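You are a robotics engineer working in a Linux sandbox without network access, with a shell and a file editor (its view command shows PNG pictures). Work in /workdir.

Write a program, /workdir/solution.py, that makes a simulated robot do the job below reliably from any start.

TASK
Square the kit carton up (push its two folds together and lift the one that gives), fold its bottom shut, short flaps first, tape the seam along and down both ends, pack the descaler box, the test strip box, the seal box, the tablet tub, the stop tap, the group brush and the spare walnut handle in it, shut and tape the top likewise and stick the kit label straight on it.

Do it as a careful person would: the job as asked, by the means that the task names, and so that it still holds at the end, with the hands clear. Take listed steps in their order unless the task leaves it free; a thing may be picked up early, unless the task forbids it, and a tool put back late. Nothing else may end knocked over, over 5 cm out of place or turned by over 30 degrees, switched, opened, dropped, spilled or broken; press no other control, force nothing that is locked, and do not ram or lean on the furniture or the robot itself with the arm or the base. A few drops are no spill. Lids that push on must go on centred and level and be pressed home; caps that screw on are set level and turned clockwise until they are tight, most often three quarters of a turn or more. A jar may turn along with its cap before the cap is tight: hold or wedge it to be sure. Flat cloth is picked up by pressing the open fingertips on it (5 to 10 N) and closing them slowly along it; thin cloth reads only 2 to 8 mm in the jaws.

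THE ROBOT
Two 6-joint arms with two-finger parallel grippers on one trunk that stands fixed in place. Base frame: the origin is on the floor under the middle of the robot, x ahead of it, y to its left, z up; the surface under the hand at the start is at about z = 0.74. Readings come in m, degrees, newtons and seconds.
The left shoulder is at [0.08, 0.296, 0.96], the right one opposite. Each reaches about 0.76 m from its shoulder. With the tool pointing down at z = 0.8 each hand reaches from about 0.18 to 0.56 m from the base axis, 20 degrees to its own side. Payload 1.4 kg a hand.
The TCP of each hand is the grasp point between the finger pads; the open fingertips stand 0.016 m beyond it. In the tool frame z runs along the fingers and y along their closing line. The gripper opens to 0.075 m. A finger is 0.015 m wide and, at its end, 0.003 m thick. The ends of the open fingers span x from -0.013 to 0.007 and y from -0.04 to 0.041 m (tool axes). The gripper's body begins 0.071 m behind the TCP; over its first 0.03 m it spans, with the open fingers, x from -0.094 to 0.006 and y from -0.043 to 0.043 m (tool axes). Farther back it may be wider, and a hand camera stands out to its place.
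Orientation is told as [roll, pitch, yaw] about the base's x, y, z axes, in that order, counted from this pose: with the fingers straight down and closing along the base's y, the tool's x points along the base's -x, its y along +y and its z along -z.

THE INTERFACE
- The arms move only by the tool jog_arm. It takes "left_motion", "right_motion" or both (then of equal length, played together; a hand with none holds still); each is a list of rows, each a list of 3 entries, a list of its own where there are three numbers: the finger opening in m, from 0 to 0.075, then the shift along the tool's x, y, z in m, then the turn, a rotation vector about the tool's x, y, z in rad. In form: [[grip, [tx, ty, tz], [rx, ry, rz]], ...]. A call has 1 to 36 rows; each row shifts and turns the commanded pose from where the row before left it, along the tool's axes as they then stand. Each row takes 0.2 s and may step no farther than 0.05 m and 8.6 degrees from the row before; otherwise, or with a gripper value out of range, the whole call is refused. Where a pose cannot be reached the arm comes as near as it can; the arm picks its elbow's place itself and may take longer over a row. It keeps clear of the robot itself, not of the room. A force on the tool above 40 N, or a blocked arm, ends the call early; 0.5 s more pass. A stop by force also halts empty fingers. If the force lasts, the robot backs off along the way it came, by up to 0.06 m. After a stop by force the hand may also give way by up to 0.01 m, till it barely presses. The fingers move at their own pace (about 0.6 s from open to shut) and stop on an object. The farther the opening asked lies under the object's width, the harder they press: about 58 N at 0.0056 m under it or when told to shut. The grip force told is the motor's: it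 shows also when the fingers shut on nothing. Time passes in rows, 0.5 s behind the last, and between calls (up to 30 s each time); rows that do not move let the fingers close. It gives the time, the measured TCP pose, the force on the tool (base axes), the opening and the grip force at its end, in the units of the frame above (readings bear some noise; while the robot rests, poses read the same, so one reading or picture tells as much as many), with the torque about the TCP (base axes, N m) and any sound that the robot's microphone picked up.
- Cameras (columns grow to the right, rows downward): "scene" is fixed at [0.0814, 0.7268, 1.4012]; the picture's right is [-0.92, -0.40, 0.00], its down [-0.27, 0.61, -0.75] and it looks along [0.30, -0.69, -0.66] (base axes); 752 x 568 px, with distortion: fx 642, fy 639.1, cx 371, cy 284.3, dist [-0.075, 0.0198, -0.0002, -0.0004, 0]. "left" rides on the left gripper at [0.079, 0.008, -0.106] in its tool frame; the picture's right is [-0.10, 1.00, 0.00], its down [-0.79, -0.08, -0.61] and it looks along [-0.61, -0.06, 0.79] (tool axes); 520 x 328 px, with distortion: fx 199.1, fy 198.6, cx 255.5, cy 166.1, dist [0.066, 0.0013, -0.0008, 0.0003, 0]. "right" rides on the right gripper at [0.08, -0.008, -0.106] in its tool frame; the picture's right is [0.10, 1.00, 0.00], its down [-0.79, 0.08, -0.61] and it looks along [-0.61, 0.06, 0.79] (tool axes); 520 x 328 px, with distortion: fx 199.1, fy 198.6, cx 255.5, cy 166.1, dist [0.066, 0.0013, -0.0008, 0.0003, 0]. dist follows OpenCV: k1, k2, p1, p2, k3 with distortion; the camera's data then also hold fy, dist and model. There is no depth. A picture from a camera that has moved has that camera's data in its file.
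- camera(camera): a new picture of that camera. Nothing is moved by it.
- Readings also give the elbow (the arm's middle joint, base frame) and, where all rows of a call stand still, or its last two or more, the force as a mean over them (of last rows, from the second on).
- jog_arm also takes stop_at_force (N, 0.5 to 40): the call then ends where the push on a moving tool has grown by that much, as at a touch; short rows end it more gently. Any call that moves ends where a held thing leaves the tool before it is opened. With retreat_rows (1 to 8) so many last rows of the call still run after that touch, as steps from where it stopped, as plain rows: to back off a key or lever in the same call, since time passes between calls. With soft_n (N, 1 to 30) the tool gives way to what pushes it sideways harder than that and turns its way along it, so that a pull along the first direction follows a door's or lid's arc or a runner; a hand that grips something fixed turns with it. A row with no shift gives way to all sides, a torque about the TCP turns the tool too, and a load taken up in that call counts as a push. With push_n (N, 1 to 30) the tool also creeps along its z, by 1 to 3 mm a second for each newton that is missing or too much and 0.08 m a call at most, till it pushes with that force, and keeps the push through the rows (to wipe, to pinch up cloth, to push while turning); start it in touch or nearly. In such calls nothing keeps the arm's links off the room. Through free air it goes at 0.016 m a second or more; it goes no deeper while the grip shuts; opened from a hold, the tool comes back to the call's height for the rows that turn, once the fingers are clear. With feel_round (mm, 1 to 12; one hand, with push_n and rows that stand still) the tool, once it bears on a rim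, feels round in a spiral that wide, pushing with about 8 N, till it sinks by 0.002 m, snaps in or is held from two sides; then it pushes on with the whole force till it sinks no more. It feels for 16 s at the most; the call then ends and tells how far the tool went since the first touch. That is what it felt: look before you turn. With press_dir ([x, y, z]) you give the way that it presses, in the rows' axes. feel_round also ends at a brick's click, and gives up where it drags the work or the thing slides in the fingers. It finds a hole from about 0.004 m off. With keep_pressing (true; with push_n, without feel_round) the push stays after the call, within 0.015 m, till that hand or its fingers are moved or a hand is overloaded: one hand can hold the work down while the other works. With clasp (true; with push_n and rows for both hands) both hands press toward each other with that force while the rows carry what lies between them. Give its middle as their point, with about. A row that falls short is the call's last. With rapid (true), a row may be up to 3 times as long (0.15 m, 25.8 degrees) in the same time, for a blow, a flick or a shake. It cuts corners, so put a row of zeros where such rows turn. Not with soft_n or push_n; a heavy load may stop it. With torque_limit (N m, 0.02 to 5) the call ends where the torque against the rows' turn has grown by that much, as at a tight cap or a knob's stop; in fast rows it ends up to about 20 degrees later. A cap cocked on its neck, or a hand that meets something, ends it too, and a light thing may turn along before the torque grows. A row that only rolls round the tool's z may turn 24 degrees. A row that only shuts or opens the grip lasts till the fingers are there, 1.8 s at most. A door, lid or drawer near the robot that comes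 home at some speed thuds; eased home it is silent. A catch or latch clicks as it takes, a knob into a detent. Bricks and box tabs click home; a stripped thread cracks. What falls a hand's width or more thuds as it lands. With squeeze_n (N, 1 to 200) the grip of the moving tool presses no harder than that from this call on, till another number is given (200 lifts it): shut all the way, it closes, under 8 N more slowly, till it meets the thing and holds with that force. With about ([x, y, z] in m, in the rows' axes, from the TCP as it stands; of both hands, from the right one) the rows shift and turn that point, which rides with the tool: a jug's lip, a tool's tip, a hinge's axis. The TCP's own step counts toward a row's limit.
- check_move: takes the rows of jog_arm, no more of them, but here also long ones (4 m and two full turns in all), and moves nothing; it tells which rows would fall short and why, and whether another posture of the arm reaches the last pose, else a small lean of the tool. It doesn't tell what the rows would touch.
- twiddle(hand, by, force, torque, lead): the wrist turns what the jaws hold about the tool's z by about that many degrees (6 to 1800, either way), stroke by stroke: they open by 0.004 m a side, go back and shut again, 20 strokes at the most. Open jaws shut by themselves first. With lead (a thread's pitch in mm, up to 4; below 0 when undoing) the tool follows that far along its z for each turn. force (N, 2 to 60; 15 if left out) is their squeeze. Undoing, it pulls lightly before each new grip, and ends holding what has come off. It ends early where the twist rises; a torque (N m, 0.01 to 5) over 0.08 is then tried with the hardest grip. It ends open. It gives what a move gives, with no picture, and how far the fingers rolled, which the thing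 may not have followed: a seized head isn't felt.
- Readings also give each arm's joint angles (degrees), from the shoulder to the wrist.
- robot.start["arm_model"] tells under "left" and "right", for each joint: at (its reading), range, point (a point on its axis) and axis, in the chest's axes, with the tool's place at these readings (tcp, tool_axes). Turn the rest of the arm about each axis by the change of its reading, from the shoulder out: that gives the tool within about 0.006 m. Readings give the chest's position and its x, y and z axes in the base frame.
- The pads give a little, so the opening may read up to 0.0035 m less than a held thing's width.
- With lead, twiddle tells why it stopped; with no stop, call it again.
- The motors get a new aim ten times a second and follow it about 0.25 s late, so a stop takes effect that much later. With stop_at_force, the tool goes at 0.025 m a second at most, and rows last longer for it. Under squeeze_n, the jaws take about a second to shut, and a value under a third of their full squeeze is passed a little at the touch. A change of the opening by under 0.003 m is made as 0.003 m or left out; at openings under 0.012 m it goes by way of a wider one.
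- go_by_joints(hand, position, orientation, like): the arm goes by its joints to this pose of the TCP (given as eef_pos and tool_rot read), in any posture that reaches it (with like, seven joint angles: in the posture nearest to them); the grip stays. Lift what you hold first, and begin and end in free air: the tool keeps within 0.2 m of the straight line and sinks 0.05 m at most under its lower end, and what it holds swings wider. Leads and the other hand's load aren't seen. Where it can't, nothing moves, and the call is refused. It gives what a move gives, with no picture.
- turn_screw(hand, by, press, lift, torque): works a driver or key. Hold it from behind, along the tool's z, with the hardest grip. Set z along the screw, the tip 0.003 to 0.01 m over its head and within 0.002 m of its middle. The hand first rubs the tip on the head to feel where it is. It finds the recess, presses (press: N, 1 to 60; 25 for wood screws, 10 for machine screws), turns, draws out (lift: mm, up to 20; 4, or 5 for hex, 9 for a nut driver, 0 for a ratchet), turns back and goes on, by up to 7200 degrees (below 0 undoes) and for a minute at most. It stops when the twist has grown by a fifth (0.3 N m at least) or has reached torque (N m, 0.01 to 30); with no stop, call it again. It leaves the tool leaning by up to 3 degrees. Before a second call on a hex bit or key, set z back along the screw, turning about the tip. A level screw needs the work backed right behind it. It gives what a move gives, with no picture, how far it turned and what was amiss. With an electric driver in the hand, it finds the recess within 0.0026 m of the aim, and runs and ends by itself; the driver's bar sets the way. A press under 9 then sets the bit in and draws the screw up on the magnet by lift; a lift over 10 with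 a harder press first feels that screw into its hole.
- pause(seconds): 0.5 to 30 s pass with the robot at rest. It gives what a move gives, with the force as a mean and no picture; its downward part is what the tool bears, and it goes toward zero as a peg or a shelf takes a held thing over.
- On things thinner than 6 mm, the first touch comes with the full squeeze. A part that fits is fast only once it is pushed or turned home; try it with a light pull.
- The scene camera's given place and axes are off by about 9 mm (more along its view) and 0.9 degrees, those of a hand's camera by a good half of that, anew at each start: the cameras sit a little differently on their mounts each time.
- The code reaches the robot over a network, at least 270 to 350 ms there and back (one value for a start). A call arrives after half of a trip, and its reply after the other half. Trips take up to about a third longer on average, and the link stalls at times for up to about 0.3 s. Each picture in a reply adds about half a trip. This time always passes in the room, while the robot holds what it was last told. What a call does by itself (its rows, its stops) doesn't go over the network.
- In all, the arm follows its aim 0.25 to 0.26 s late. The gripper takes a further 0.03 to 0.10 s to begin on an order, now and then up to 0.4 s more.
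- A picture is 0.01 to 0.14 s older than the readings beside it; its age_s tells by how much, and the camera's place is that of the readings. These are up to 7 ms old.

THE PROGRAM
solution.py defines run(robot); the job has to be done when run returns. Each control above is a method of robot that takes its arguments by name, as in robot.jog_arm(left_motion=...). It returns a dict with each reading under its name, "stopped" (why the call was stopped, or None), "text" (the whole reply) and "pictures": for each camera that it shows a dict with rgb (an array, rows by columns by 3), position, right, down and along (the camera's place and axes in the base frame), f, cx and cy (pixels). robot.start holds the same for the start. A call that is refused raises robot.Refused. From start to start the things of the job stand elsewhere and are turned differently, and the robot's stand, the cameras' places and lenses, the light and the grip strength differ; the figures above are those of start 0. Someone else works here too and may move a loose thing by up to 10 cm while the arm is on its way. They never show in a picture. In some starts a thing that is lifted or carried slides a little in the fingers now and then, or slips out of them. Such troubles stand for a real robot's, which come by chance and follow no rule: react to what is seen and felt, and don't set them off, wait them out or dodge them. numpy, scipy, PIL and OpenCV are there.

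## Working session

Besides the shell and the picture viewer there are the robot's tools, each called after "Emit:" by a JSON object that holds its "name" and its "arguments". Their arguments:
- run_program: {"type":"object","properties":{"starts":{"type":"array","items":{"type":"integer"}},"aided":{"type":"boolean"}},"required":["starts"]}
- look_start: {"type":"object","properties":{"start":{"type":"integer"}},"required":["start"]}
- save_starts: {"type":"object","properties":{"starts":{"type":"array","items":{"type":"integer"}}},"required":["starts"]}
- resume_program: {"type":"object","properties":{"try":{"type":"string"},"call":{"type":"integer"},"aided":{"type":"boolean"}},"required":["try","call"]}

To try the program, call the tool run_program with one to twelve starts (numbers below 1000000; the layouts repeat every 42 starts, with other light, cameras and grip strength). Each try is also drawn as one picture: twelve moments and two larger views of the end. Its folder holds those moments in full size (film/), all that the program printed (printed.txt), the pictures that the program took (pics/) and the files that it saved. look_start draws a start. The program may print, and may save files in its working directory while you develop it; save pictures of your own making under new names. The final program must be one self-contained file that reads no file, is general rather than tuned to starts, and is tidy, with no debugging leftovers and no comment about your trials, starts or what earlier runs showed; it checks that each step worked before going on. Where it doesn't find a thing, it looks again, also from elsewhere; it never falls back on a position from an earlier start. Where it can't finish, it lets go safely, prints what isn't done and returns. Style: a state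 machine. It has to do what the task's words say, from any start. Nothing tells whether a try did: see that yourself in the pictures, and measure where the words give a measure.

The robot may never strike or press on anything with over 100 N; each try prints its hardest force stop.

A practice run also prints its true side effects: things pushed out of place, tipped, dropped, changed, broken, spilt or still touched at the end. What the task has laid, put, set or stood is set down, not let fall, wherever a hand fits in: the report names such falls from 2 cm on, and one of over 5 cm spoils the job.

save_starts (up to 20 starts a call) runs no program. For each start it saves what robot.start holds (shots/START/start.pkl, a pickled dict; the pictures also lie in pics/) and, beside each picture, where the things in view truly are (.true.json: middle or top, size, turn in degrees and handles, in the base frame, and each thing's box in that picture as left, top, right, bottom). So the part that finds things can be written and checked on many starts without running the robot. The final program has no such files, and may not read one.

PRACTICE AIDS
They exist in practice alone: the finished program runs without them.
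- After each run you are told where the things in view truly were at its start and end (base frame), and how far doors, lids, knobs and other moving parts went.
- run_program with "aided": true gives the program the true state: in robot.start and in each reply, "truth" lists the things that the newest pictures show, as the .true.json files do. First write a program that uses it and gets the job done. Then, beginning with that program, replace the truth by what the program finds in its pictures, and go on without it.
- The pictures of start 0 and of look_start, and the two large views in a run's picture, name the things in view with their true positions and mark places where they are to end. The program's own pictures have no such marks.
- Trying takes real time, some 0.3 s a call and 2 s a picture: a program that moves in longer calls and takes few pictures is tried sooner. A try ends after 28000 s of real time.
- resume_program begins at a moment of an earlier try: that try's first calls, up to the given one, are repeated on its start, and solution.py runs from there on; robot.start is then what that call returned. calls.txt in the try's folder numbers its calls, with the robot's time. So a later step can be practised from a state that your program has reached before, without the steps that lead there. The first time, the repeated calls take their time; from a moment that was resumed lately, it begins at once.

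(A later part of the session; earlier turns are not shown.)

```bash
cd /workdir && cat src/fold.py
```

```text
# ---------------------------------------------------------------- squaring, turning and folding the carton

ASIDE, FORK_ASIDE = 0.047, 0.035      # how far on the near side of the middle the fingers touch short flaps and folds


def flap_axes(inward, edge, lean_in, lean_along):
    """The tool across a flap, fingers down; they lean to point inward and along its edge."""
    return turn(np.cross(inward, Z), lean_in) @ turn(np.cross(edge, Z), lean_along) @ tool_axes(-Z, -edge)


def on_flap(carton, inward, fold, radius, outside=0.0):
    """The point on an upper flap's middle line at this radius from its hinge, and the way it moves in folding."""
    short = abs(inward @ carton.along) > 0.7
    hinge = carton.middle + (SHORT_HINGE if short else LONG_HINGE) * Z - ((LENGTH if short else WIDTH) + BOARD) / 2 * inward
    way = cos(fold) * inward - sin(fold) * Z
    return hinge + radius * (cos(fold) * Z + sin(fold) * inward) - outside * way, way


def press_pose(hand, point):
    """Shut fingers that stand on a point. The farther and higher it is, the more they lean."""
    reach = point - hand.arm.base
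    out = heading(bearing(reach))
    return tip_at(point, tool_axes(-Z + np.interp(norm(reach[:2]) + 0.6 * reach[2], (0.36, 0.52), (0.2, 0.6)) * out, -out))


def fork_pose(carton, skew, depth):
    """The open right hand with the fold that lifts on its lower finger, `depth` from the tip."""
    u, pitch = carton.along, 68
    slope = lambda degrees: cos(degrees) * u + sin(degrees) * Z
    touch = (carton.at + LENGTH / 2 * u + BOARD * Z - FORK_ASIDE * carton.across + WIDTH * slope(skew)
             + BOARD * slope(skew - 90) - depth * slope(max(skew, pitch)))
    fingers = np.interp(skew, (60, 125), (0.3, 0.4)) * carton.across - slope(pitch)
    return tip_at(touch + OPEN / 2 * slope(pitch + 90), tool_axes(fingers, -carton.across)), touch


def pin_pose(carton, outside, height):
    """The left hand's shut fingers at the near edge, where the lower flap stands out from under the upper one."""
    u, w = carton.along, carton.across
    return tip_at(carton.at - 0.03 * u - (LONG_HINGE + FLAP + outside) * w + height * Z, tool_axes(-Z + 0.47 * w + 0.27 * u, -u))


def stop_pose(carton, away=0.0, height=0.001, lean=37):
    """The left hand's shut fingers against the fold that stays down."""
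    u, w = carton.along, carton.across
    return tip_at(carton.at - (LENGTH / 2 + away) * u - FORK_ASIDE * w + height * Z, tool_axes(sin(lean) * u - cos(lean) * Z, -w))


def clasp_pose(hand, point, u, pitch, away=0.0):
    """Shut fingers on a short wall; the point is the middle between both hands."""
    s = hand.arm.side
    lean = turn(-u, pitch) @ np.cross(Z, u)
    return tip_at(point - s * (LENGTH / 2 + BOARD / 2 + away) * u, tool_axes(cos(74) * lean + sin(74) * s * u, s * u))


def short_pinch(hand, carton, raised=0.0):
    """The fingers on both sides of the upright short flap on this hand's side."""
    edge = heading(carton.yaw + carton.skew)
    inward = hand.arm.side * np.cross(edge, Z)
    point = carton.middle + (SHORT_HINGE + FLAP - 0.02 + raised) * Z - hand.arm.side * (LENGTH + BOARD) / 2 * carton.along
    return Pose(point, flap_axes(inward, edge, 0, 20))


def short_push(hand, carton, fold, force=0.0):
    """The end of the outer finger's pad on a short flap. As the hand sinks, it keeps near the near long flap,
    which then fits in under the camera's arm."""
    inward = hand.arm.side * carton.along
    touch, way = on_flap(carton, inward, fold, 0.06, BOARD / 2)
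    touch = touch + 0.002 * inward - np.interp(fold, (0, 45), (0.02, ASIDE)) * carton.across
    R = flap_axes(inward, carton.across, np.interp(fold, (0, 60, 90, 130), (15, 22, 22, 12)), np.interp(fold, (60, 110), (12, 0)))
    gap = np.interp(fold, (70, 105), (0.045, 0.016))
    return tip_at(touch + gap / 2 * np.sign(R[:, 1] @ inward) * R[:, 1], R).opened(gap).pushing(force * way, touch)


def astride(hand, carton, depth, gap, clear=0.0):
    """Open fingers astride a short wall: the outer one so far clear of it, the inner one on its folded flap."""
    inward = hand.arm.side * carton.along
    middle = on_flap(carton, inward, 0, -depth)[0] + ((gap - BOARD) / 2 - clear) * inward - ASIDE * carton.across
    return tip_at(middle, flap_axes(inward, carton.across, 0, np.interp(depth, (-0.05, 0.0), (15, 0)))).opened(gap)


def long_pinch(carton, side, fold, depth=0.03, lead=0.0):
    """The left hand's fingers on both sides of the near (side 1) or far (side -1) long flap."""
    inward = side * carton.across
    return tip_at(on_flap(carton, inward, fold, FLAP - depth)[0], flap_axes(inward, carton.along, -fold - lead, 25))


def long_push(hand, carton, fold, force=0.0):
    """Shut fingers on a long flap: the left ones on the far flap, the right ones on the near flap."""
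    s, u = hand.arm.side, carton.along
    inward = -s * carton.across
    touch, way = on_flap(carton, inward, fold, np.interp(fold, (30, 90), (0.07, 0.064)), BOARD / 2)
    fingers = -Z + 0.4 * inward + 0.9 * u if s > 0 else -Z + 0.7 * inward - 0.4 * u
    return tip_at(touch - s * np.interp(fold, (35, 55, 85), (0.015, 0.025, 0.04)) * u, tool_axes(fingers, -X)).pushing(force * way)


def steps(first, last, size):
    """Even steps from the first value (left out) to the last."""
    return np.linspace(first, last, int(np.ceil(abs(last - first) / size)) + 1)[1:]


class Folder(Carrier):
    """The robot as it works on the carton."""

    def each(self, pose_of):
        return {hand: pose_of(hand) for hand in self.hands.values()}

    def swing_both(self, poses):
        for hand, pose in poses.items():
            self.swing(hand, pose)

    def slide(self, *goals):
        """Presses on the flat or shut carton with both hands and slides it to these places in turn."""
        start = self.carton
        if start.skew > 45:
            height, ys = start.block()[2][2], (-0.065, -0.04, 0.04, 0.065) if start.standing else (-0.03, 0.03)
            spots = [(vec(-x, y, height), vec(x, -y, height)) for x in (0.095, 0.07) for y in ys]
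        else:
            spots = [(vec(a, y, 0.009), vec(a + 0.24, y, 0.01)) for a in (-0.09, -0.03, 0.02) for y in (0.0, -0.08, 0.04)]

        def paths(spot, cartons):
            return {hand: [press_pose(hand, carton.at + turn(Z, carton.yaw) @ point) for carton in cartons]
                    for hand, point in zip(self.hands.values(), spot)}
        spot, _ = self.easiest(spots, lambda spot: paths(spot, (start, start.towards(goals[0], 0.5), *goals)), without=["carton"])
        way = paths(spot, start.way_to(*goals))
        self.swing_both(self.each(lambda hand: (way[hand][0] + 0.035 * Z).opened(0.0)))
        self.settle(self.left, self.right, within=0.003)
        force = (-8.0 if start.shut else -5.0) * Z
        self.both(self.each(lambda hand: way[hand][0].pushing(force)), 6)
        felt = self.each(lambda hand: np.clip((hand.pose.p - hand.aim.p) @ Z, -0.005, 0.003) * Z)
        self.track(self.each(lambda hand: [pose.pushing(force) + felt[hand] for pose in way[hand]]), chunk=5, most=0.9 * norm(force), within=0.004)
        self.both(self.each(lambda hand: way[hand][-1] + 0.04 * Z), 4)
        self.carton = goals[-1]

    def pin_down(self, outside, height):
        """Lowers the left fingertips at the flat carton's near edge and then presses; returns their height."""
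        pose = pin_pose(self.carton, outside, height)
        self.move(self.left, pose, step=0.003)
        self.both({self.left: pose.pushing(0.5 * self.carton.across - 7 * Z)}, 4)
        return self.left.pose.tip[2] - TABLE

    def pin(self):
        """Feels for the strip of the lower sheet that stands out and presses on it; returns its felt height."""
        carton, left = self.carton, self.left
        table = self.pin_down(0.016, 0.001)
        inside, clear = 0.009, 0.0058
        for _ in range(4):
            self.move(left, left.aim.slack(), pin_pose(carton, 0.016, table + 0.02))
            hover = table + clear
            for outside in np.linspace(0.014, -inside, 4):
                self.move(left, pin_pose(carton, outside, hover), step=0.004)
                hover += 0.7 * (TABLE + table + clear - left.pose.tip[2])
            height = self.pin_down(-inside, table + 0.0025)
            if height > table + 0.0055:
                clear -= 0.001
            elif height < table + 0.0008:
                inside, clear = inside + 0.004, clear + 0.0005
            else:
                return height
        return None

    def break_open(self):
        """Holds the lower sheet down by its edge and pushes the right fold toward the left one, so that it rises.
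        Returns whether the hold lasted."""
        carton, left, right = self.carton, self.left, self.right

        def push(skew, share=1.0):
            pose, touch = fork_pose(carton, skew, np.interp(skew, (10, 60), (0.007, 0.018)))
            along, up = np.interp(skew, (2, 25, 60), (3.5, 4, 3.8)), np.interp(skew, (2, 25, 60), (1, 0.6, -0.3))
            return pose.pushing(share * (up * Z - along * (carton.along + 0.45 * carton.across)), touch)
        ready = push(2).slack() + 0.015 * carton.along
        self.swing_both({left: pin_pose(carton, 0.016, 0.04).opened(0.0), right: (ready + 0.05 * Z).opened(OPEN)})
        self.settle(left, right, within=0.002)
        self.both({left: pin_pose(carton, 0.016, 0.012), right: ready.pushing(-0.5 * Z)}, 5)
        strip = self.pin()
        holding = lambda: strip is not None and left.pose.tip[2] > TABLE + strip - 0.0013
        if holding():
            self.move(right, push(2), step=0.008)
            self.play({right: [push(skew) for skew in steps(2, 35, 3)]})
        held = holding()
        if held:
            self.play({right: [push(skew) for skew in steps(35, 60, 3)]})
            self.play({right: [push(skew, np.interp(skew, (15, 60), (0.1, 0.8))) for skew in steps(60, 10, 5)]})
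        elif strip is not None:
            self.play({right: [push(skew, 0) for skew in steps(35, 5, 5)]})
        self.move(right, right.aim.slack() + 0.03 * carton.along + 0.01 * Z, right.aim.slack() + 0.03 * carton.along + 0.06 * Z)
        self.move(left, left.pose + 0.003 * Z, pin_pose(carton, 0.005, 0.06), step=0.015)
        return held

    def push_square(self):
        """Pushes the two folds together, and the short walls on past upright, so that they stay square."""
        carton, left, right = self.carton, self.left, self.right
        u, first = carton.along, carton.skew
        along = lambda skew: np.interp(skew, (15, 45, 60, 90, 110, 135), (8, 6.5, 5.5, 3.5, 2, 1))
        down = lambda skew: np.interp(skew, (15, 45, 60, 90, 100, 120, 135), (0, 1.5, 2, 4, 6, 5, 4))
        stop = lambda force: stop_pose(carton).pushing(force * u - 2 * Z)

        def push(skew, along, down):
            pose, touch = fork_pose(carton, skew, np.interp(skew, (2, 10, 60, 90, 135), (0.008, 0.016, 0.022, 0.024, 0.034)))
            return pose.pushing(-along * u - down * Z, touch)

        def squeeze(skews, share=1.0):
            self.play({left: [stop(share * along(skew)) for skew in skews],
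                       right: [push(skew, share * along(skew), share * down(skew)) for skew in skews]})
        ready = push(first, 0, 0) + 0.02 * u
        self.swing_both({left: stop_pose(carton, 0.018, 0.05).opened(0.0), right: (ready + 0.05 * Z).opened(OPEN)})
        self.settle(left, right, within=0.003)
        self.both({left: stop_pose(carton, 0.018, 0.003), right: ready}, 5)
        for force in (2, along(first)):
            self.both({left: stop(force), right: push(first, force, 0)}, 6)
        midway = max(52.0, first + 5)
        squeeze(steps(first, midway, 2.5))
        if norm(left.pose.tip - right.pose.tip) > norm(left.aim.tip - right.aim.tip) + 0.024:
            squeeze(steps(midway, first, 5), 0.2)
            self.both({left: stop_pose(carton, 0.025, 0.05), right: ready + 0.02 * Z})
            return
        squeeze(steps(midway, max(100.0, midway + 3), 2.5))
        self.move(left, stop_pose(carton, 0.04, 0.04), stop_pose(carton, 0.14, 0.1, 15))
        self.play({right: [push(skew, along(skew), down(skew)) for skew in steps(100, 136, 3)]})
        self.pause(2)
        self.play({right: [push(skew, 0, np.interp(skew, (95, 130), (-3, 2))) for skew in steps(136, 85, 5)]})
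        self.move(right, right.aim.slack() + 0.05 * (u + Z))

    def roll_plan(self, carton, x):
        """For rolling the carton away from the robot by a quarter turn: the way of the point between the hands,
        as (point, long axis, pitch), and the carton after it."""
        below = carton.middle[2] - TABLE
        ahead = WIDTH / 2 + BOARD if carton.standing else LONG_HINGE + (BOARD / 2 if carton.shut else FLAP)
        first = carton.middle - 0.035 * carton.across
        way = []
        for angle, lift in [(0, 0), (0, 0.005)] + [(a, 0.012) for a in range(5, 91, 5)] + [(90, 0.006), (90, 0), (90, -0.005)]:
            share = min(angle / 60, 1.0)
            place = first + vec(angle / 90 * (x - first[0]), -share * first[1], 0)
            point = on_table(place, below * cos(angle) + (ahead + 0.035) * sin(angle) + lift)
            way.append((point, heading(carton.yaw + share * (-90 - carton.yaw)), 37 + angle))
        if carton.standing:
            return way, Carton(on_table((x, 0)), -90.0, 90.0, shut=True)
        return way, Carton(on_table((x, 0)), -90.0, carton.skew, standing=True, shut=carton.shut)

    def roll(self):
        """Clasps the carton by its short walls, off their middle, and lets it turn between the fingertips."""
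        def leaving(hand, way):
            point, u, pitch = way[-2]
            return [clasp_pose(hand, point + 0.003 * Z, u, pitch - 5, 0.018), clasp_pose(hand, point + 0.03 * Z, u, pitch - 45, 0.06)]

        def poses(x):
            way = self.roll_plan(self.carton, x)[0]
            return self.each(lambda hand: [clasp_pose(hand, *at) for at in way[10::5]] + leaving(hand, way))
        places = [x for x in np.arange(0.32, 0.45, 0.01) if x > self.edges[0][0] + 0.11]
        x, _ = self.easiest(places, poses, lambda x: abs(x - 0.37) / 50, without=["carton"])
        way, after = self.roll_plan(self.carton, x)
        first, u, pitch = way[0]
        pressing = lambda hand, point, u, pitch: clasp_pose(hand, point, u, pitch).pushing(4 * hand.arm.side * u + 0.5 * Z)
        self.swing_both(self.each(lambda hand: clasp_pose(hand, first + 0.07 * Z, u, pitch + 15, 0.04).opened(0.0)))
        self.both(self.each(lambda hand: clasp_pose(hand, first, u, pitch, 0.025)))
        self.settle(self.left, self.right, within=0.003)
        self.both(self.each(lambda hand: pressing(hand, *way[0])), 8)
        self.carton, self.or_else = after, [self.carton]
        self.play(self.each(lambda hand: [pressing(hand, *at) for at in way[1:]]))
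        self.both(self.each(lambda hand: leaving(hand, way)[0]), 4)
        self.both(self.each(lambda hand: leaving(hand, way)[1]))

    def steer(self, goal):
        """Takes the open carton by both short flaps, squares it and slides it to a new place."""
        start = self.carton
        self.swing_both(self.each(lambda hand: short_pinch(hand, start, 0.06).opened(0.045)))
        self.settle(self.left, self.right, within=0.003)
        self.both(self.each(lambda hand: short_pinch(hand, start)), 4)
        self.play(self.each(lambda hand: [hand.aim.opened(0.0)]), squeeze_n=30)
        gripped = all(hand.gap > 0.001 for hand in self.hands.values())
        if gripped:
            self.track(self.each(lambda hand: [short_pinch(hand, carton) for carton in start.way_to(goal, goal)]), chunk=4, most=6.0, within=0.004)
            self.carton = goal
        self.play(self.each(lambda hand: [hand.aim.opened(0.045)]))
        self.both(self.each(lambda hand: short_pinch(hand, self.carton, 0.06)))
        if not gripped:
            raise Trouble("the short flaps were not gripped")

    def fold_short(self, farthest=135):
        """Folds both short flaps at once, and well past level, as they spring back."""
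        carton = self.carton
        force = lambda fold: np.interp(fold, (0, 15, 90, 135), (1, 5.5, 5.5, 7.5))
        ready = lambda hand: short_push(hand, carton, 0) - 0.012 * hand.arm.side * carton.along
        self.swing_both(self.each(lambda hand: (ready(hand) + 0.055 * Z).opened(0.045)))
        self.settle(self.left, self.right, within=0.003)
        self.both(self.each(ready), 4)
        self.play(self.each(lambda hand: [short_push(hand, carton, fold, force(fold)) for fold in (0, *steps(0, farthest, 5))]))
        self.carton = replace(carton, folds=(0.0, 70.0, 0.0, 70.0))
        self.play(self.each(lambda hand: [short_push(hand, carton, fold) for fold in steps(farthest, 60, 8)]))
        self.both(self.each(lambda hand: astride(hand, carton, -0.055, 0.06, 0.008)))

    def crease_short(self, farthest=152):
        """Squeezes each short flap against its wall so far that it springs back to level."""
        carton, depth = self.carton, 0.032
        self.swing_both(self.each(lambda hand: astride(hand, carton, -0.09, 0.06, 0.008)))
        self.both(self.each(lambda hand: astride(hand, carton, -0.04, 0.06, 0.008)))
        self.settle(self.left, self.right, within=0.002)
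        self.play(self.each(lambda hand: [astride(hand, carton, deep, 0.06, 0.008).pushing(np.interp(deep, (-0.02, 0), (0, -6)) * Z)
                                          for deep in steps(-0.04, depth, 0.008)]))
        self.track(self.each(lambda hand: [astride(hand, carton, depth, gap).pushing(-5 * Z) for gap in (0.05, 0.042, 0.034, 0.034)]),
                   within=0.002, most=5.0, squeeze_n=200)
        hinge = carton.middle[2] + SHORT_HINGE
        gap = lambda hand: BOARD + (hinge - hand.pose.tip[2]) * np.tan(np.radians(180 - farthest))
        self.play(self.each(lambda hand: [astride(hand, carton, depth, gap(hand)).pushing(-5 * Z)] * 2))
        self.play(self.each(lambda hand: [astride(hand, carton, depth, gap, 0.004) for gap in (0.036, 0.05)]
                            + [astride(hand, carton, deep, 0.06, 0.008) for deep in steps(depth, -0.09, 0.02)]))
        self.carton = replace(carton, folds=(carton.folds[0], 90.0, carton.folds[2], 90.0))

    def bend_long(self, side, farthest, goal=None):
        """Pinches a long flap and bends it over; with a goal, then slides the carton there by it."""
        carton, left = self.carton, self.left
        first = carton.folds[1 - side]
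        self.make_way(left)
        self.swing(left, long_pinch(carton, side, first, -0.03).opened(0.04))
        self.settle(left, within=0.003)
        self.move(left, long_pinch(carton, side, first), step=0.015)
        self.set_grip(left, 0.0, squeeze_n=200)
        if left.gap < 0.001:
            self.set_grip(left, 0.04)
            self.move(left, long_pinch(carton, side, first, -0.03))
            raise Trouble("a long flap was not gripped")
        self.play({left: [long_pinch(carton, side, fold, lead=min(fold, 5)).pushing(-5 * Z) for fold in (first, *steps(first, farthest, 5))]})
        rest = 0.55 * farthest
        self.play({left: [long_pinch(carton, side, fold).pushing(-2 * Z) for fold in steps(farthest, rest, 5)]})
        if goal is not None:
            self.track({left: [long_pinch(moved, side, rest) for moved in carton.way_to(goal, goal)]}, within=0.004)
            carton = goal
        self.set_grip(left, 0.035)
        self.move(left, long_pinch(carton, side, rest, -0.035))
        folds = list(carton.folds)
        folds[1 - side] = rest
        self.carton = replace(carton, folds=tuple(folds))

    def press_long(self):
        """Pushes both long flaps down together; returns whether they went all the way."""
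        carton = self.carton
        first = min(carton.folds[0], carton.folds[2]) - 5
        outward = lambda hand: hand.arm.side * carton.across
        self.swing_both(self.each(lambda hand: (long_push(hand, carton, first) + 0.03 * Z + 0.035 * outward(hand)).opened(0.0)))
        self.settle(self.left, self.right, within=0.003)
        self.both(self.each(lambda hand: long_push(hand, carton, first) + 0.012 * outward(hand)))
        force = lambda fold: np.interp(fold - first, (5, 25, 70), (0, 4.5, 6))
        self.track(self.each(lambda hand: [long_push(hand, carton, fold, force(fold)) for fold in steps(first, 90, 4)]), most=6.0, within=0.006)
        down = max(hand.pose.tip[2] for hand in self.hands.values()) < carton.top[2] + 0.014
        self.play(self.each(lambda hand: [long_push(hand, carton, fold) for fold in (80, 70, 60, 50)]))
        self.both(self.each(lambda hand: hand.aim + 0.05 * Z + 0.06 * outward(hand)))
        self.carton = replace(carton, folds=(47.0, carton.folds[1], 47.0, carton.folds[3]))
        return down
```

```bash
cd /workdir && cat src/tape.py src/pack.py src/label.py
```

```text
# ---------------------------------------------------------------- taping

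ROLLER, ROLLER_RADIUS = vec(0.235, -0.033, 0.023), 0.0115      # in the gun's axes, as it sags in the jaws
SEAM_END = LENGTH / 2 + BOARD / 2
TAIL = 0.055


def gun_grasp(gun):
    return replace(grasp_of(gun, 0, 6), gap=0.06)


def seam_axes(carton):
    """The way that the tape is drawn, the side that the right hand is on, and up."""
    return np.array([-carton.along, -carton.across, Z])


def gun_pose(carton, grasp, place, pitch, force=np.zeros(3)):
    """The right hand with the gun's roller at a place in the seam's axes, the handle raised by `pitch`."""
    way, side, _ = axes = seam_axes(carton)
    nose = -cos(pitch) * way - sin(pitch) * Z
    G, roller = np.column_stack([nose, np.cross(side, nose), side]), carton.top + place @ axes
    return Pose(roller + G @ (grasp.pose.p - ROLLER), G @ grasp.pose.R).pushing(force @ axes, roller)


def seam_hold(carton, height=0.0, down=0.0, along=0.0):
    """The left hand's open fingers, one on each long flap."""
    pose = tip_at(carton.top + 0.005 * carton.along + height * Z, flap_axes(carton.across, carton.along, 0, 28))
    return pose.pushing(along * carton.along - down * Z)


def side_hold(carton, height=0.0, down=0.0, along=0.0):
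    """The left hand's fingers on the far long flap, beside the gun's way."""
    u, w = carton.along, carton.across
    pose = tip_at(carton.top - 0.02 * u + 0.06 * w + height * Z, tool_axes(-Z - 0.58 * w + 0.25 * u, -w))
    return pose.pushing(along * u - down * Z)


def tape_shows(pictures, points, normal, across):
    """For each point on a face of the carton: whether most pictures that show it have it darker orange than the
    board on both sides, or else whether none shows it."""
    patches = points[:, None] + vec(-0.008, 0.008, -0.055, -0.04, 0.04, 0.055)[:, None] * across
    votes = np.zeros(len(points))
    for picture in pictures:
        warmth = picture.sample(np.float32(tones(picture) @ (1, -1, 0)), patches)
        seen = (picture.sample(np.float32(showing(picture, "cardboard", "tape", "orange", "walnut", "brass", "black")), patches) > 0.99).all(1)
        taped = warmth[:, :2].mean(1) - np.median(warmth[:, 2:], 1) > 0.08
        votes += seen * (unit(picture.place - points) @ normal > 0.2) * np.where(taped, 1, -0.9)
    return votes >= 0


class Stroke:
    """Leads the gun's roller over the carton. The wrist is soft, so each step makes up for what the last fell short."""

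    def __init__(self, rig):
        self.rig, self.carton, self.grasp = rig, rig.carton, rig.right.holds[1]
        self.lead = np.zeros(3)

    def place(self):
        pose = self.rig.right.pose
        roller = pose.p + pose.R @ self.grasp.pose.R.T @ (ROLLER - self.grasp.pose.p)
        return seam_axes(self.carton) @ (roller - self.carton.top)

    def to(self, along, up, pitch, push=0.0, down=0.0, pressing=None):
        """One step, with a force along the seam and one downward. On the axis `pressing` the carton sets the place."""
        wanted = vec(along, 0, up)
        pose = gun_pose(self.carton, self.grasp, wanted + self.lead, pitch, vec(push, 0, -down))
        self.rig.move(self.rig.right, pose, step=0.012, turn_step=5, carrying=True)
        miss = wanted - self.place()
        if pressing is not None:
            miss[pressing] = -0.8 * self.lead[pressing]
        self.lead = np.clip(self.lead + 0.6 * miss, -0.04, 0.04)
        return self.place()

    def on_top(self, along, up, pitch, push, down):
        """One step on the carton's top; returns the roller's height."""
        height = self.to(along, up, pitch, push, down, pressing=2)[2]
        if height < -0.012:
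            raise Trouble("the roller has slipped off the top")
        return height


class Taper(Folder):
    """The robot with the tape gun."""

    def taping_spot(self, spots):
        """The spot that the carton can be slid to by a flap and where a stroke is easiest. Pressing the flaps turns it a little."""
        wall, grasp = SEAM_END + ROLLER_RADIUS, gun_grasp(self.gun)
        places = ((-wall - 0.04, -TAIL, 106), (-wall, 0.012, 104), (wall - 0.02, 0.012, 34), (wall, -TAIL, 32), (wall + 0.04, -TAIL, 62))

        def paths(spot):
            carton = spot.moved(*spot.at[:2], spot.yaw + 5)
            return {self.left: [seam_hold(carton, 0.08), seam_hold(carton), *[side_hold(carton)] * 3, long_pinch(spot, 1, 29, -0.02),
                                long_push(self.left, spot, 20) + 0.02 * (Z + spot.across)],
                    self.right: [gun_pose(carton, grasp, vec(along, 0, up), pitch) for along, up, pitch in places] + [parked(self.right)] * 2}
        held, self.right.held = self.right.held, balls_of(self.gun, grasp)
        try:
            return self.easiest(spots, paths, lambda spot: norm(spot.at - on_table((0.425, 0.01))) / 5 + abs(spot.yaw + 46) / 700,
                                without=["carton"], touch=0.02)[0]
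        finally:
            self.right.held = held

    def tape_up_the_end(self, stroke):
        """Rolls the tape up the right end and over its edge. The force is eased there, or the roller would leap."""
        carton, left, wall = self.carton, self.left, -SEAM_END - ROLLER_RADIUS
        self.swing(self.right, gun_pose(carton, stroke.grasp, vec(wall - 0.04, 0, -0.04), 106), carrying=True)
        self.swing(left, seam_hold(carton, 0.085).opened(0.06))
        self.settle(left, within=0.003)
        self.move(left, seam_hold(carton, 0.045), seam_hold(carton, 0.02, 6), seam_hold(carton, 0, 14), step=0.008)
        for short in (0.025, 0.025, 0.005):
            stroke.to(wall - short, -TAIL, 106)
        stroke.to(wall, -TAIL, 106, 3, pressing=0)
        self.move(left, seam_hold(carton, 0, 16, 4))
        wall = stroke.to(wall, -TAIL, 106, 7, pressing=0)[0]
        for up in steps(-TAIL, 0.012, 0.0065):
            if stroke.to(wall, up, 106, np.interp(up, (-0.024, -0.008), (7, 2)), pressing=0)[0] > wall + 0.005:
                break
        self.move(left, seam_hold(carton, 0, 16))
        for along in (0.016, *[0.026] * 5):
            if stroke.to(wall + along, 0.008, 102, 1, 1, 2)[0] > wall + 0.023:
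                break
        for along, down in ((0.026, 4), (0.026, 8), (0.032, 9), (0.042, 10)):
            stroke.on_top(wall + along, 0.008, 106 - 280 * along, 2, down)
        return wall + along

    def tape_along(self, stroke, first):
        """Moves the holding hand aside and rolls the tape along the seam; returns the roller's height."""
        carton, left = self.carton, self.left
        self.move(left, left.pose + 0.01 * Z, left.pose + 0.04 * Z - 0.02 * carton.along, step=0.02)
        self.move(left, side_hold(carton, 0.03).opened(0.03), side_hold(carton), side_hold(carton, 0, 14), step=0.015)
        top = stroke.place()[2]
        for along in (*steps(first, 0.095, 0.018), 0.101, 0.107):
            height = stroke.on_top(along, top, np.interp(along, (first, 0.09), (92, 34)), 2, 7)
            top = max(height, top - 0.002)
        return top

    def tape_down_the_end(self, stroke, top):
        """Rolls the tape over the left edge and down that end, and tips the gun so that its blade cuts."""
        carton, left, r = self.carton, self.left, ROLLER_RADIUS
        self.move(left, side_hold(carton, 0, 16, -3))
        for along in steps(0.103, SEAM_END + 0.03, 0.004):
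            if stroke.to(along, top, 32, 1.5, 1, 2)[2] < top - 0.006:
                break
        wall = stroke.place()[0] + 0.002
        for push in (0, 0, -3, -7):
            wall = stroke.to(wall, top - r - 0.008, 32, push, 1, 0)[0]
        for up in steps(top - r - 0.008, top - r - TAIL + 0.008, 0.008):
            stroke.to(wall, up, 32, -7, 2, 0)
        self.heard = ""
        for pitch in (41, 49, 56, 63, 70):
            stroke.to(wall + max(0.0, 0.0314 * cos(112.5 - pitch) - r), up, pitch, -6, pressing=0)
            if "snap" in self.heard:
                break
        self.move(left, side_hold(carton, 0, 16))
        stroke.to(wall + 0.04, up, pitch)
        self.move(left, left.pose + 0.01 * Z, left.pose + 0.05 * Z + 0.03 * carton.across, step=0.02)

    def tape_holds(self, pictures):
        """Looks at both ends of the carton; tells whether tape lies down them and all along the seam."""
        carton, pictures = self.carton, list(pictures)
        u, w = carton.along, carton.across
        for hand in self.hands.values():
            s = hand.arm.side
            poses = [view_of(carton.top - s * SEAM_END * u - 0.02 * Z, distance, bearing(s * u) + aside, elevation, dip=26)
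                     for elevation in (45, 55, 65) for aside in (0, -20, 20, -40, 40) for distance in (0.2, 0.16)]
            best, _ = self.easiest(range(len(poses)), lambda k: {hand: [poses[k]]}, lambda k: k / 1500, gap=OPEN)
            self.swing(hand, poses[best].opened(OPEN))
            self.pause(0.5)
            pictures.append(self.picture(hand))
        seam = tape_shows(pictures, carton.top + np.linspace(-0.11, 0.11, 23)[:, None] * u, Z, w)
        ends = [tape_shows(pictures, carton.top + s * (SEAM_END + BOARD / 2) * u - steps(0.01, 0.038, 0.007)[:, None] * Z, s * u, w)
                for s in (-1, 1)]
        return seam.all() and np.all(ends)

    def draw_tape(self):
        """Holds the long flaps down and draws one strip up the right end, along the seam and down the left end."""
        stroke, self.or_else = Stroke(self), [replace(self.carton, folds=(90.0,) * 4)]
        self.tape_down_the_end(stroke, self.tape_along(stroke, self.tape_up_the_end(stroke)))
        self.carton, self.or_else = self.or_else[0], [self.carton]


# ---------------------------------------------------------------- packing

FLOOR = 2 * BOARD
UPRIGHT = (-4, 1, -9)

# In the order of packing: the shift along the item's own x, the place across the carton and the height of what it
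# rests on. All stay near the middle of the carton's length, since the short flaps dip in at its ends as they are folded.
SLOTS = {"descaler box": (0.0, -0.055, 0.0),
         "test strip box": (0.0, 0.058, 0.0),
         "spare walnut handle": (0.004, 0.02, 0.0),
         "group brush": (-0.013, -0.012, 0.0),
         "seal box": (0.0, 0.052, 0.024),
         "tablet tub": (0.0, -0.05, 0.034),
         "stop tap": (0.0, 0.046, 0.05)}


def slot_of(carton, thing, grasp, flip):
    """An item's place and turn in the carton."""
    shift, aside, base = SLOTS[thing.name]
    yaw = carton.yaw + flip - bearing(grasp.pose.R[:, 0])
    return carton.at + shift * heading(yaw) + aside * carton.across + (FLOOR + base) * Z, yaw


def way_in(carton, thing, grasp, flip, tilt, shoulder):
    """Poses from above the flaps down to an item's slot. The hand is long, so it lies along the carton, and near
    a wall it tilts toward the middle. High up it leans away from the shoulder, to spare the wrist."""
    _, aside, base = SLOTS[thing.name]
    (at, yaw), outward = slot_of(carton, thing, grasp, flip), np.sign(aside) * carton.across
    level, edge, depth = grasp.at(at, yaw), at - thing.width / 2 * outward, carton.block()[2][2] - FLOOR - base

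    def turned(axis, degrees):
        return Pose(edge + turn(axis, degrees) @ (level.p - edge), turn(axis, degrees) @ level.R)
    pose, half = (turned(np.cross(outward, Z), share * tilt) for share in (1, 0.4))
    above = turned(np.cross(at - shoulder, Z), 9) + (depth + 0.024) * Z - 0.6 * aside * carton.across
    return [above, half + (depth - 0.06) * Z - 0.4 * aside * carton.across, pose + 0.04 * Z, pose]


class Packer(Taper):
    """The robot as it puts the items into the open carton."""

    def easiest_way_in(self, thing, grasp):
        """The way to an item's slot, and its margin."""
        way = lambda choice: way_in(self.carton, thing, grasp, *choice, self.left.arm.base)
        choice, ease = self.easiest(list(product((0, 180), range(0, 28, 3))), lambda choice: {self.left: way(choice)},
                                    lambda choice: choice[1] / 2500, without=["opening"], gap=thing.width + 0.004, touch=0.007)
        return way(choice), ease

    def lower_in(self, way):
        """Takes the held item in along this way, lets go of it and comes back out."""
        left, pose = self.left, way[-1]
        self.swing(left, way[0], carrying=True)
        self.settle(left, within=0.003, carrying=True)
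        self.move(left, *way[1:-1], step=0.02, carrying=True)
        self.settle(left, carrying=True)
        self.move(left, pose + 0.012 * Z, step=0.012, carrying=True)
        self.move(left, pose, step=0.004)
        self.let_go(left, left.gap + 0.009)
        self.move(left, way[-2], step=0.015)
        self.move(left, way[1], way[0])

    def put_in(self, thing):
        """Sets an item down in its slot, or else makes it readier for that."""
        left = self.left
        grasps = [grasp for grasp in self.grasps(left, thing, thing.at, thing.yaw, leans=UPRIGHT) if not grasp.twist]
        grasps = grasps[thing.misses % max(len(grasps), 1):]
        ways = ((grasp, *self.easiest_way_in(thing, grasp)) for grasp in grasps)
        grasp, way = next(((grasp, way) for grasp, way, ease in ways if ease > 0.004), (None, None))
        if grasp is None:
            self.move_one([thing], [grown(self.carton.block(), 0.06)], UPRIGHT[:1])
        elif self.take_up(left, thing, grasp):
            self.lower_in(way)


# ---------------------------------------------------------------- the label

LABEL_LENGTH, LABEL_WIDTH, FEEDER_HEIGHT, PINCH = 0.114, 0.076, 0.075, 0.016
FREE_LENGTH = LABEL_LENGTH - PINCH


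def label_pinch(tip, way, pitch):
    """The right hand with one finger over and one under the label's end."""
    return tip_at(tip, tool_axes(cos(pitch) * way - sin(pitch) * Z, np.cross(Z, way)))


def label_place(carton):
    """The middle of the near long flap."""
    return carton.top - 0.043 * carton.across


def laying_pose(carton, height):
    """The right hand so high over the carton that the label bends down to its place."""
    span = FREE_LENGTH - 0.6 * min(height, 0.056) ** 2 / FREE_LENGTH
    return label_pinch(label_place(carton) + (span - LABEL_LENGTH / 2) * carton.along + height * Z, -carton.along, 35)


def wiping_pose(carton, point):
    """The left hand's shut fingers on the label, leaning so that their smooth side touches it."""
    return tip_at(point, tool_axes(carton.along - Z, -carton.across))


def steadying_pose(carton):
    """The right hand's shut fingers on the top's far right corner."""
    u, w = carton.along, carton.across
    return tip_at(carton.top + 0.1 * u + 0.055 * w, tool_axes(-Z - 0.55 * u + 0.3 * w, -w))


class Labeller(Packer):
    """The robot as it sticks the label on."""

    def peel_label(self):
        """Pinches the end that stands out from the feeder and lifts the label off; returns False if it has been moved."""
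        right, label, way = self.right, self.label, heading(self.label.yaw + 90)
        tip = label.at + FEEDER_HEIGHT * Z + (PINCH - LABEL_LENGTH / 2) * way
        lifted = tip + 0.03 * way + 0.085 * Z
        pitch, _ = self.easiest(range(20, 46, 5), lambda pitch: {right: [label_pinch(at, way, pitch) for at in (tip - 0.04 * way, lifted)]},
                                lambda pitch: pitch / 2500, without=[label], gap=0.03)
        pinch = label_pinch(tip, way, pitch)
        self.swing(right, (pinch - 0.045 * way + 0.05 * Z).opened(0.03))
        self.pause(0.5)
        if not replace(label).confirm([self.picture(right), self.picture()]):
            return False
        self.move(right, pinch - 0.035 * way)
        self.settle(right)
        self.move(right, pinch, step=0.01)
        self.settle(right)
        self.set_grip(right, 0.0, squeeze_n=200)
        right.holds = label, None
        self.move(right, label_pinch(lifted, way, pitch), step=0.005)
        self.move(right, right.aim + 0.04 * Z - 0.08 * way, step=0.015)
        return True

    def lay_label(self):
        """Lowers the label's free end on the carton, holds it down with the left hand and lets go of the other end."""
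        carton, left, right = self.carton, self.left, self.right
        press = wiping_pose(carton, label_place(carton) - 0.035 * carton.along)
        self.swing(right, laying_pose(carton, 0.13))
        self.move(right, laying_pose(carton, 0.085))
        self.settle(right)
        self.play({right: [laying_pose(carton, height) for height in steps(0.085, 0.012, 0.005)]})
        self.swing(left, (press + 0.04 * Z).opened(0.0))
        self.settle(left, within=0.003)
        self.move(left, press, press.pushing(-6 * Z), step=0.01)
        self.set_grip(right, 0.012)
        right.holds = None
        self.move(right, right.aim + 0.035 * carton.along, step=0.004)
        self.move(right, right.aim + 0.04 * carton.along + 0.05 * Z)
        self.move(left, press + 0.03 * Z)

    def wipe_label(self, middle):
        """Holds the carton still and rubs the label down, lane by lane from its middle outward."""
        carton, left, right = self.carton, self.left, self.right
        hold, half = steadying_pose(carton), (LABEL_LENGTH / 2 - 0.003) * carton.along
        self.swing_both({right: (hold + 0.03 * Z).opened(0.0), left: wiping_pose(carton, middle + half + 0.03 * Z).opened(0.0)})
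        self.settle(left, right, within=0.003)
        self.move(right, hold, hold.pushing(-7 * Z), hold.pushing(-14 * Z), step=0.01)
        for aside in (0.0, 0.014, -0.014, 0.028, -0.028):
            first, last = (wiping_pose(carton, middle + end + aside * carton.across) for end in (half, -half))
            self.move(left, first + 0.02 * Z, first, first.pushing(-4 * Z), last.pushing(-4 * Z), last + 0.02 * Z, step=0.012)
        self.move(right, hold, hold + 0.04 * Z, step=0.02)

    def label_on_top(self, pictures):
        """The label's middle and its angle to the carton's sides, if the pictures show it on the carton."""
        carton = self.carton
        raised = (carton.top[2] - TABLE - FEEDER_HEIGHT) * Z
        fit = fit_outline(lambda values: [part + raised for part in self.label.placed(values)],
                          (*label_place(carton)[:2], carton.yaw + 90), (0.008, 0.008, 4.0), pictures, ["white"], -0.8)
        if fit.agreement * min(fit.views, 1) < 0.4:
            return None
        return vec(*fit.values[:2], carton.top[2]), wrap(fit.values[2] - carton.yaw, 90)
```

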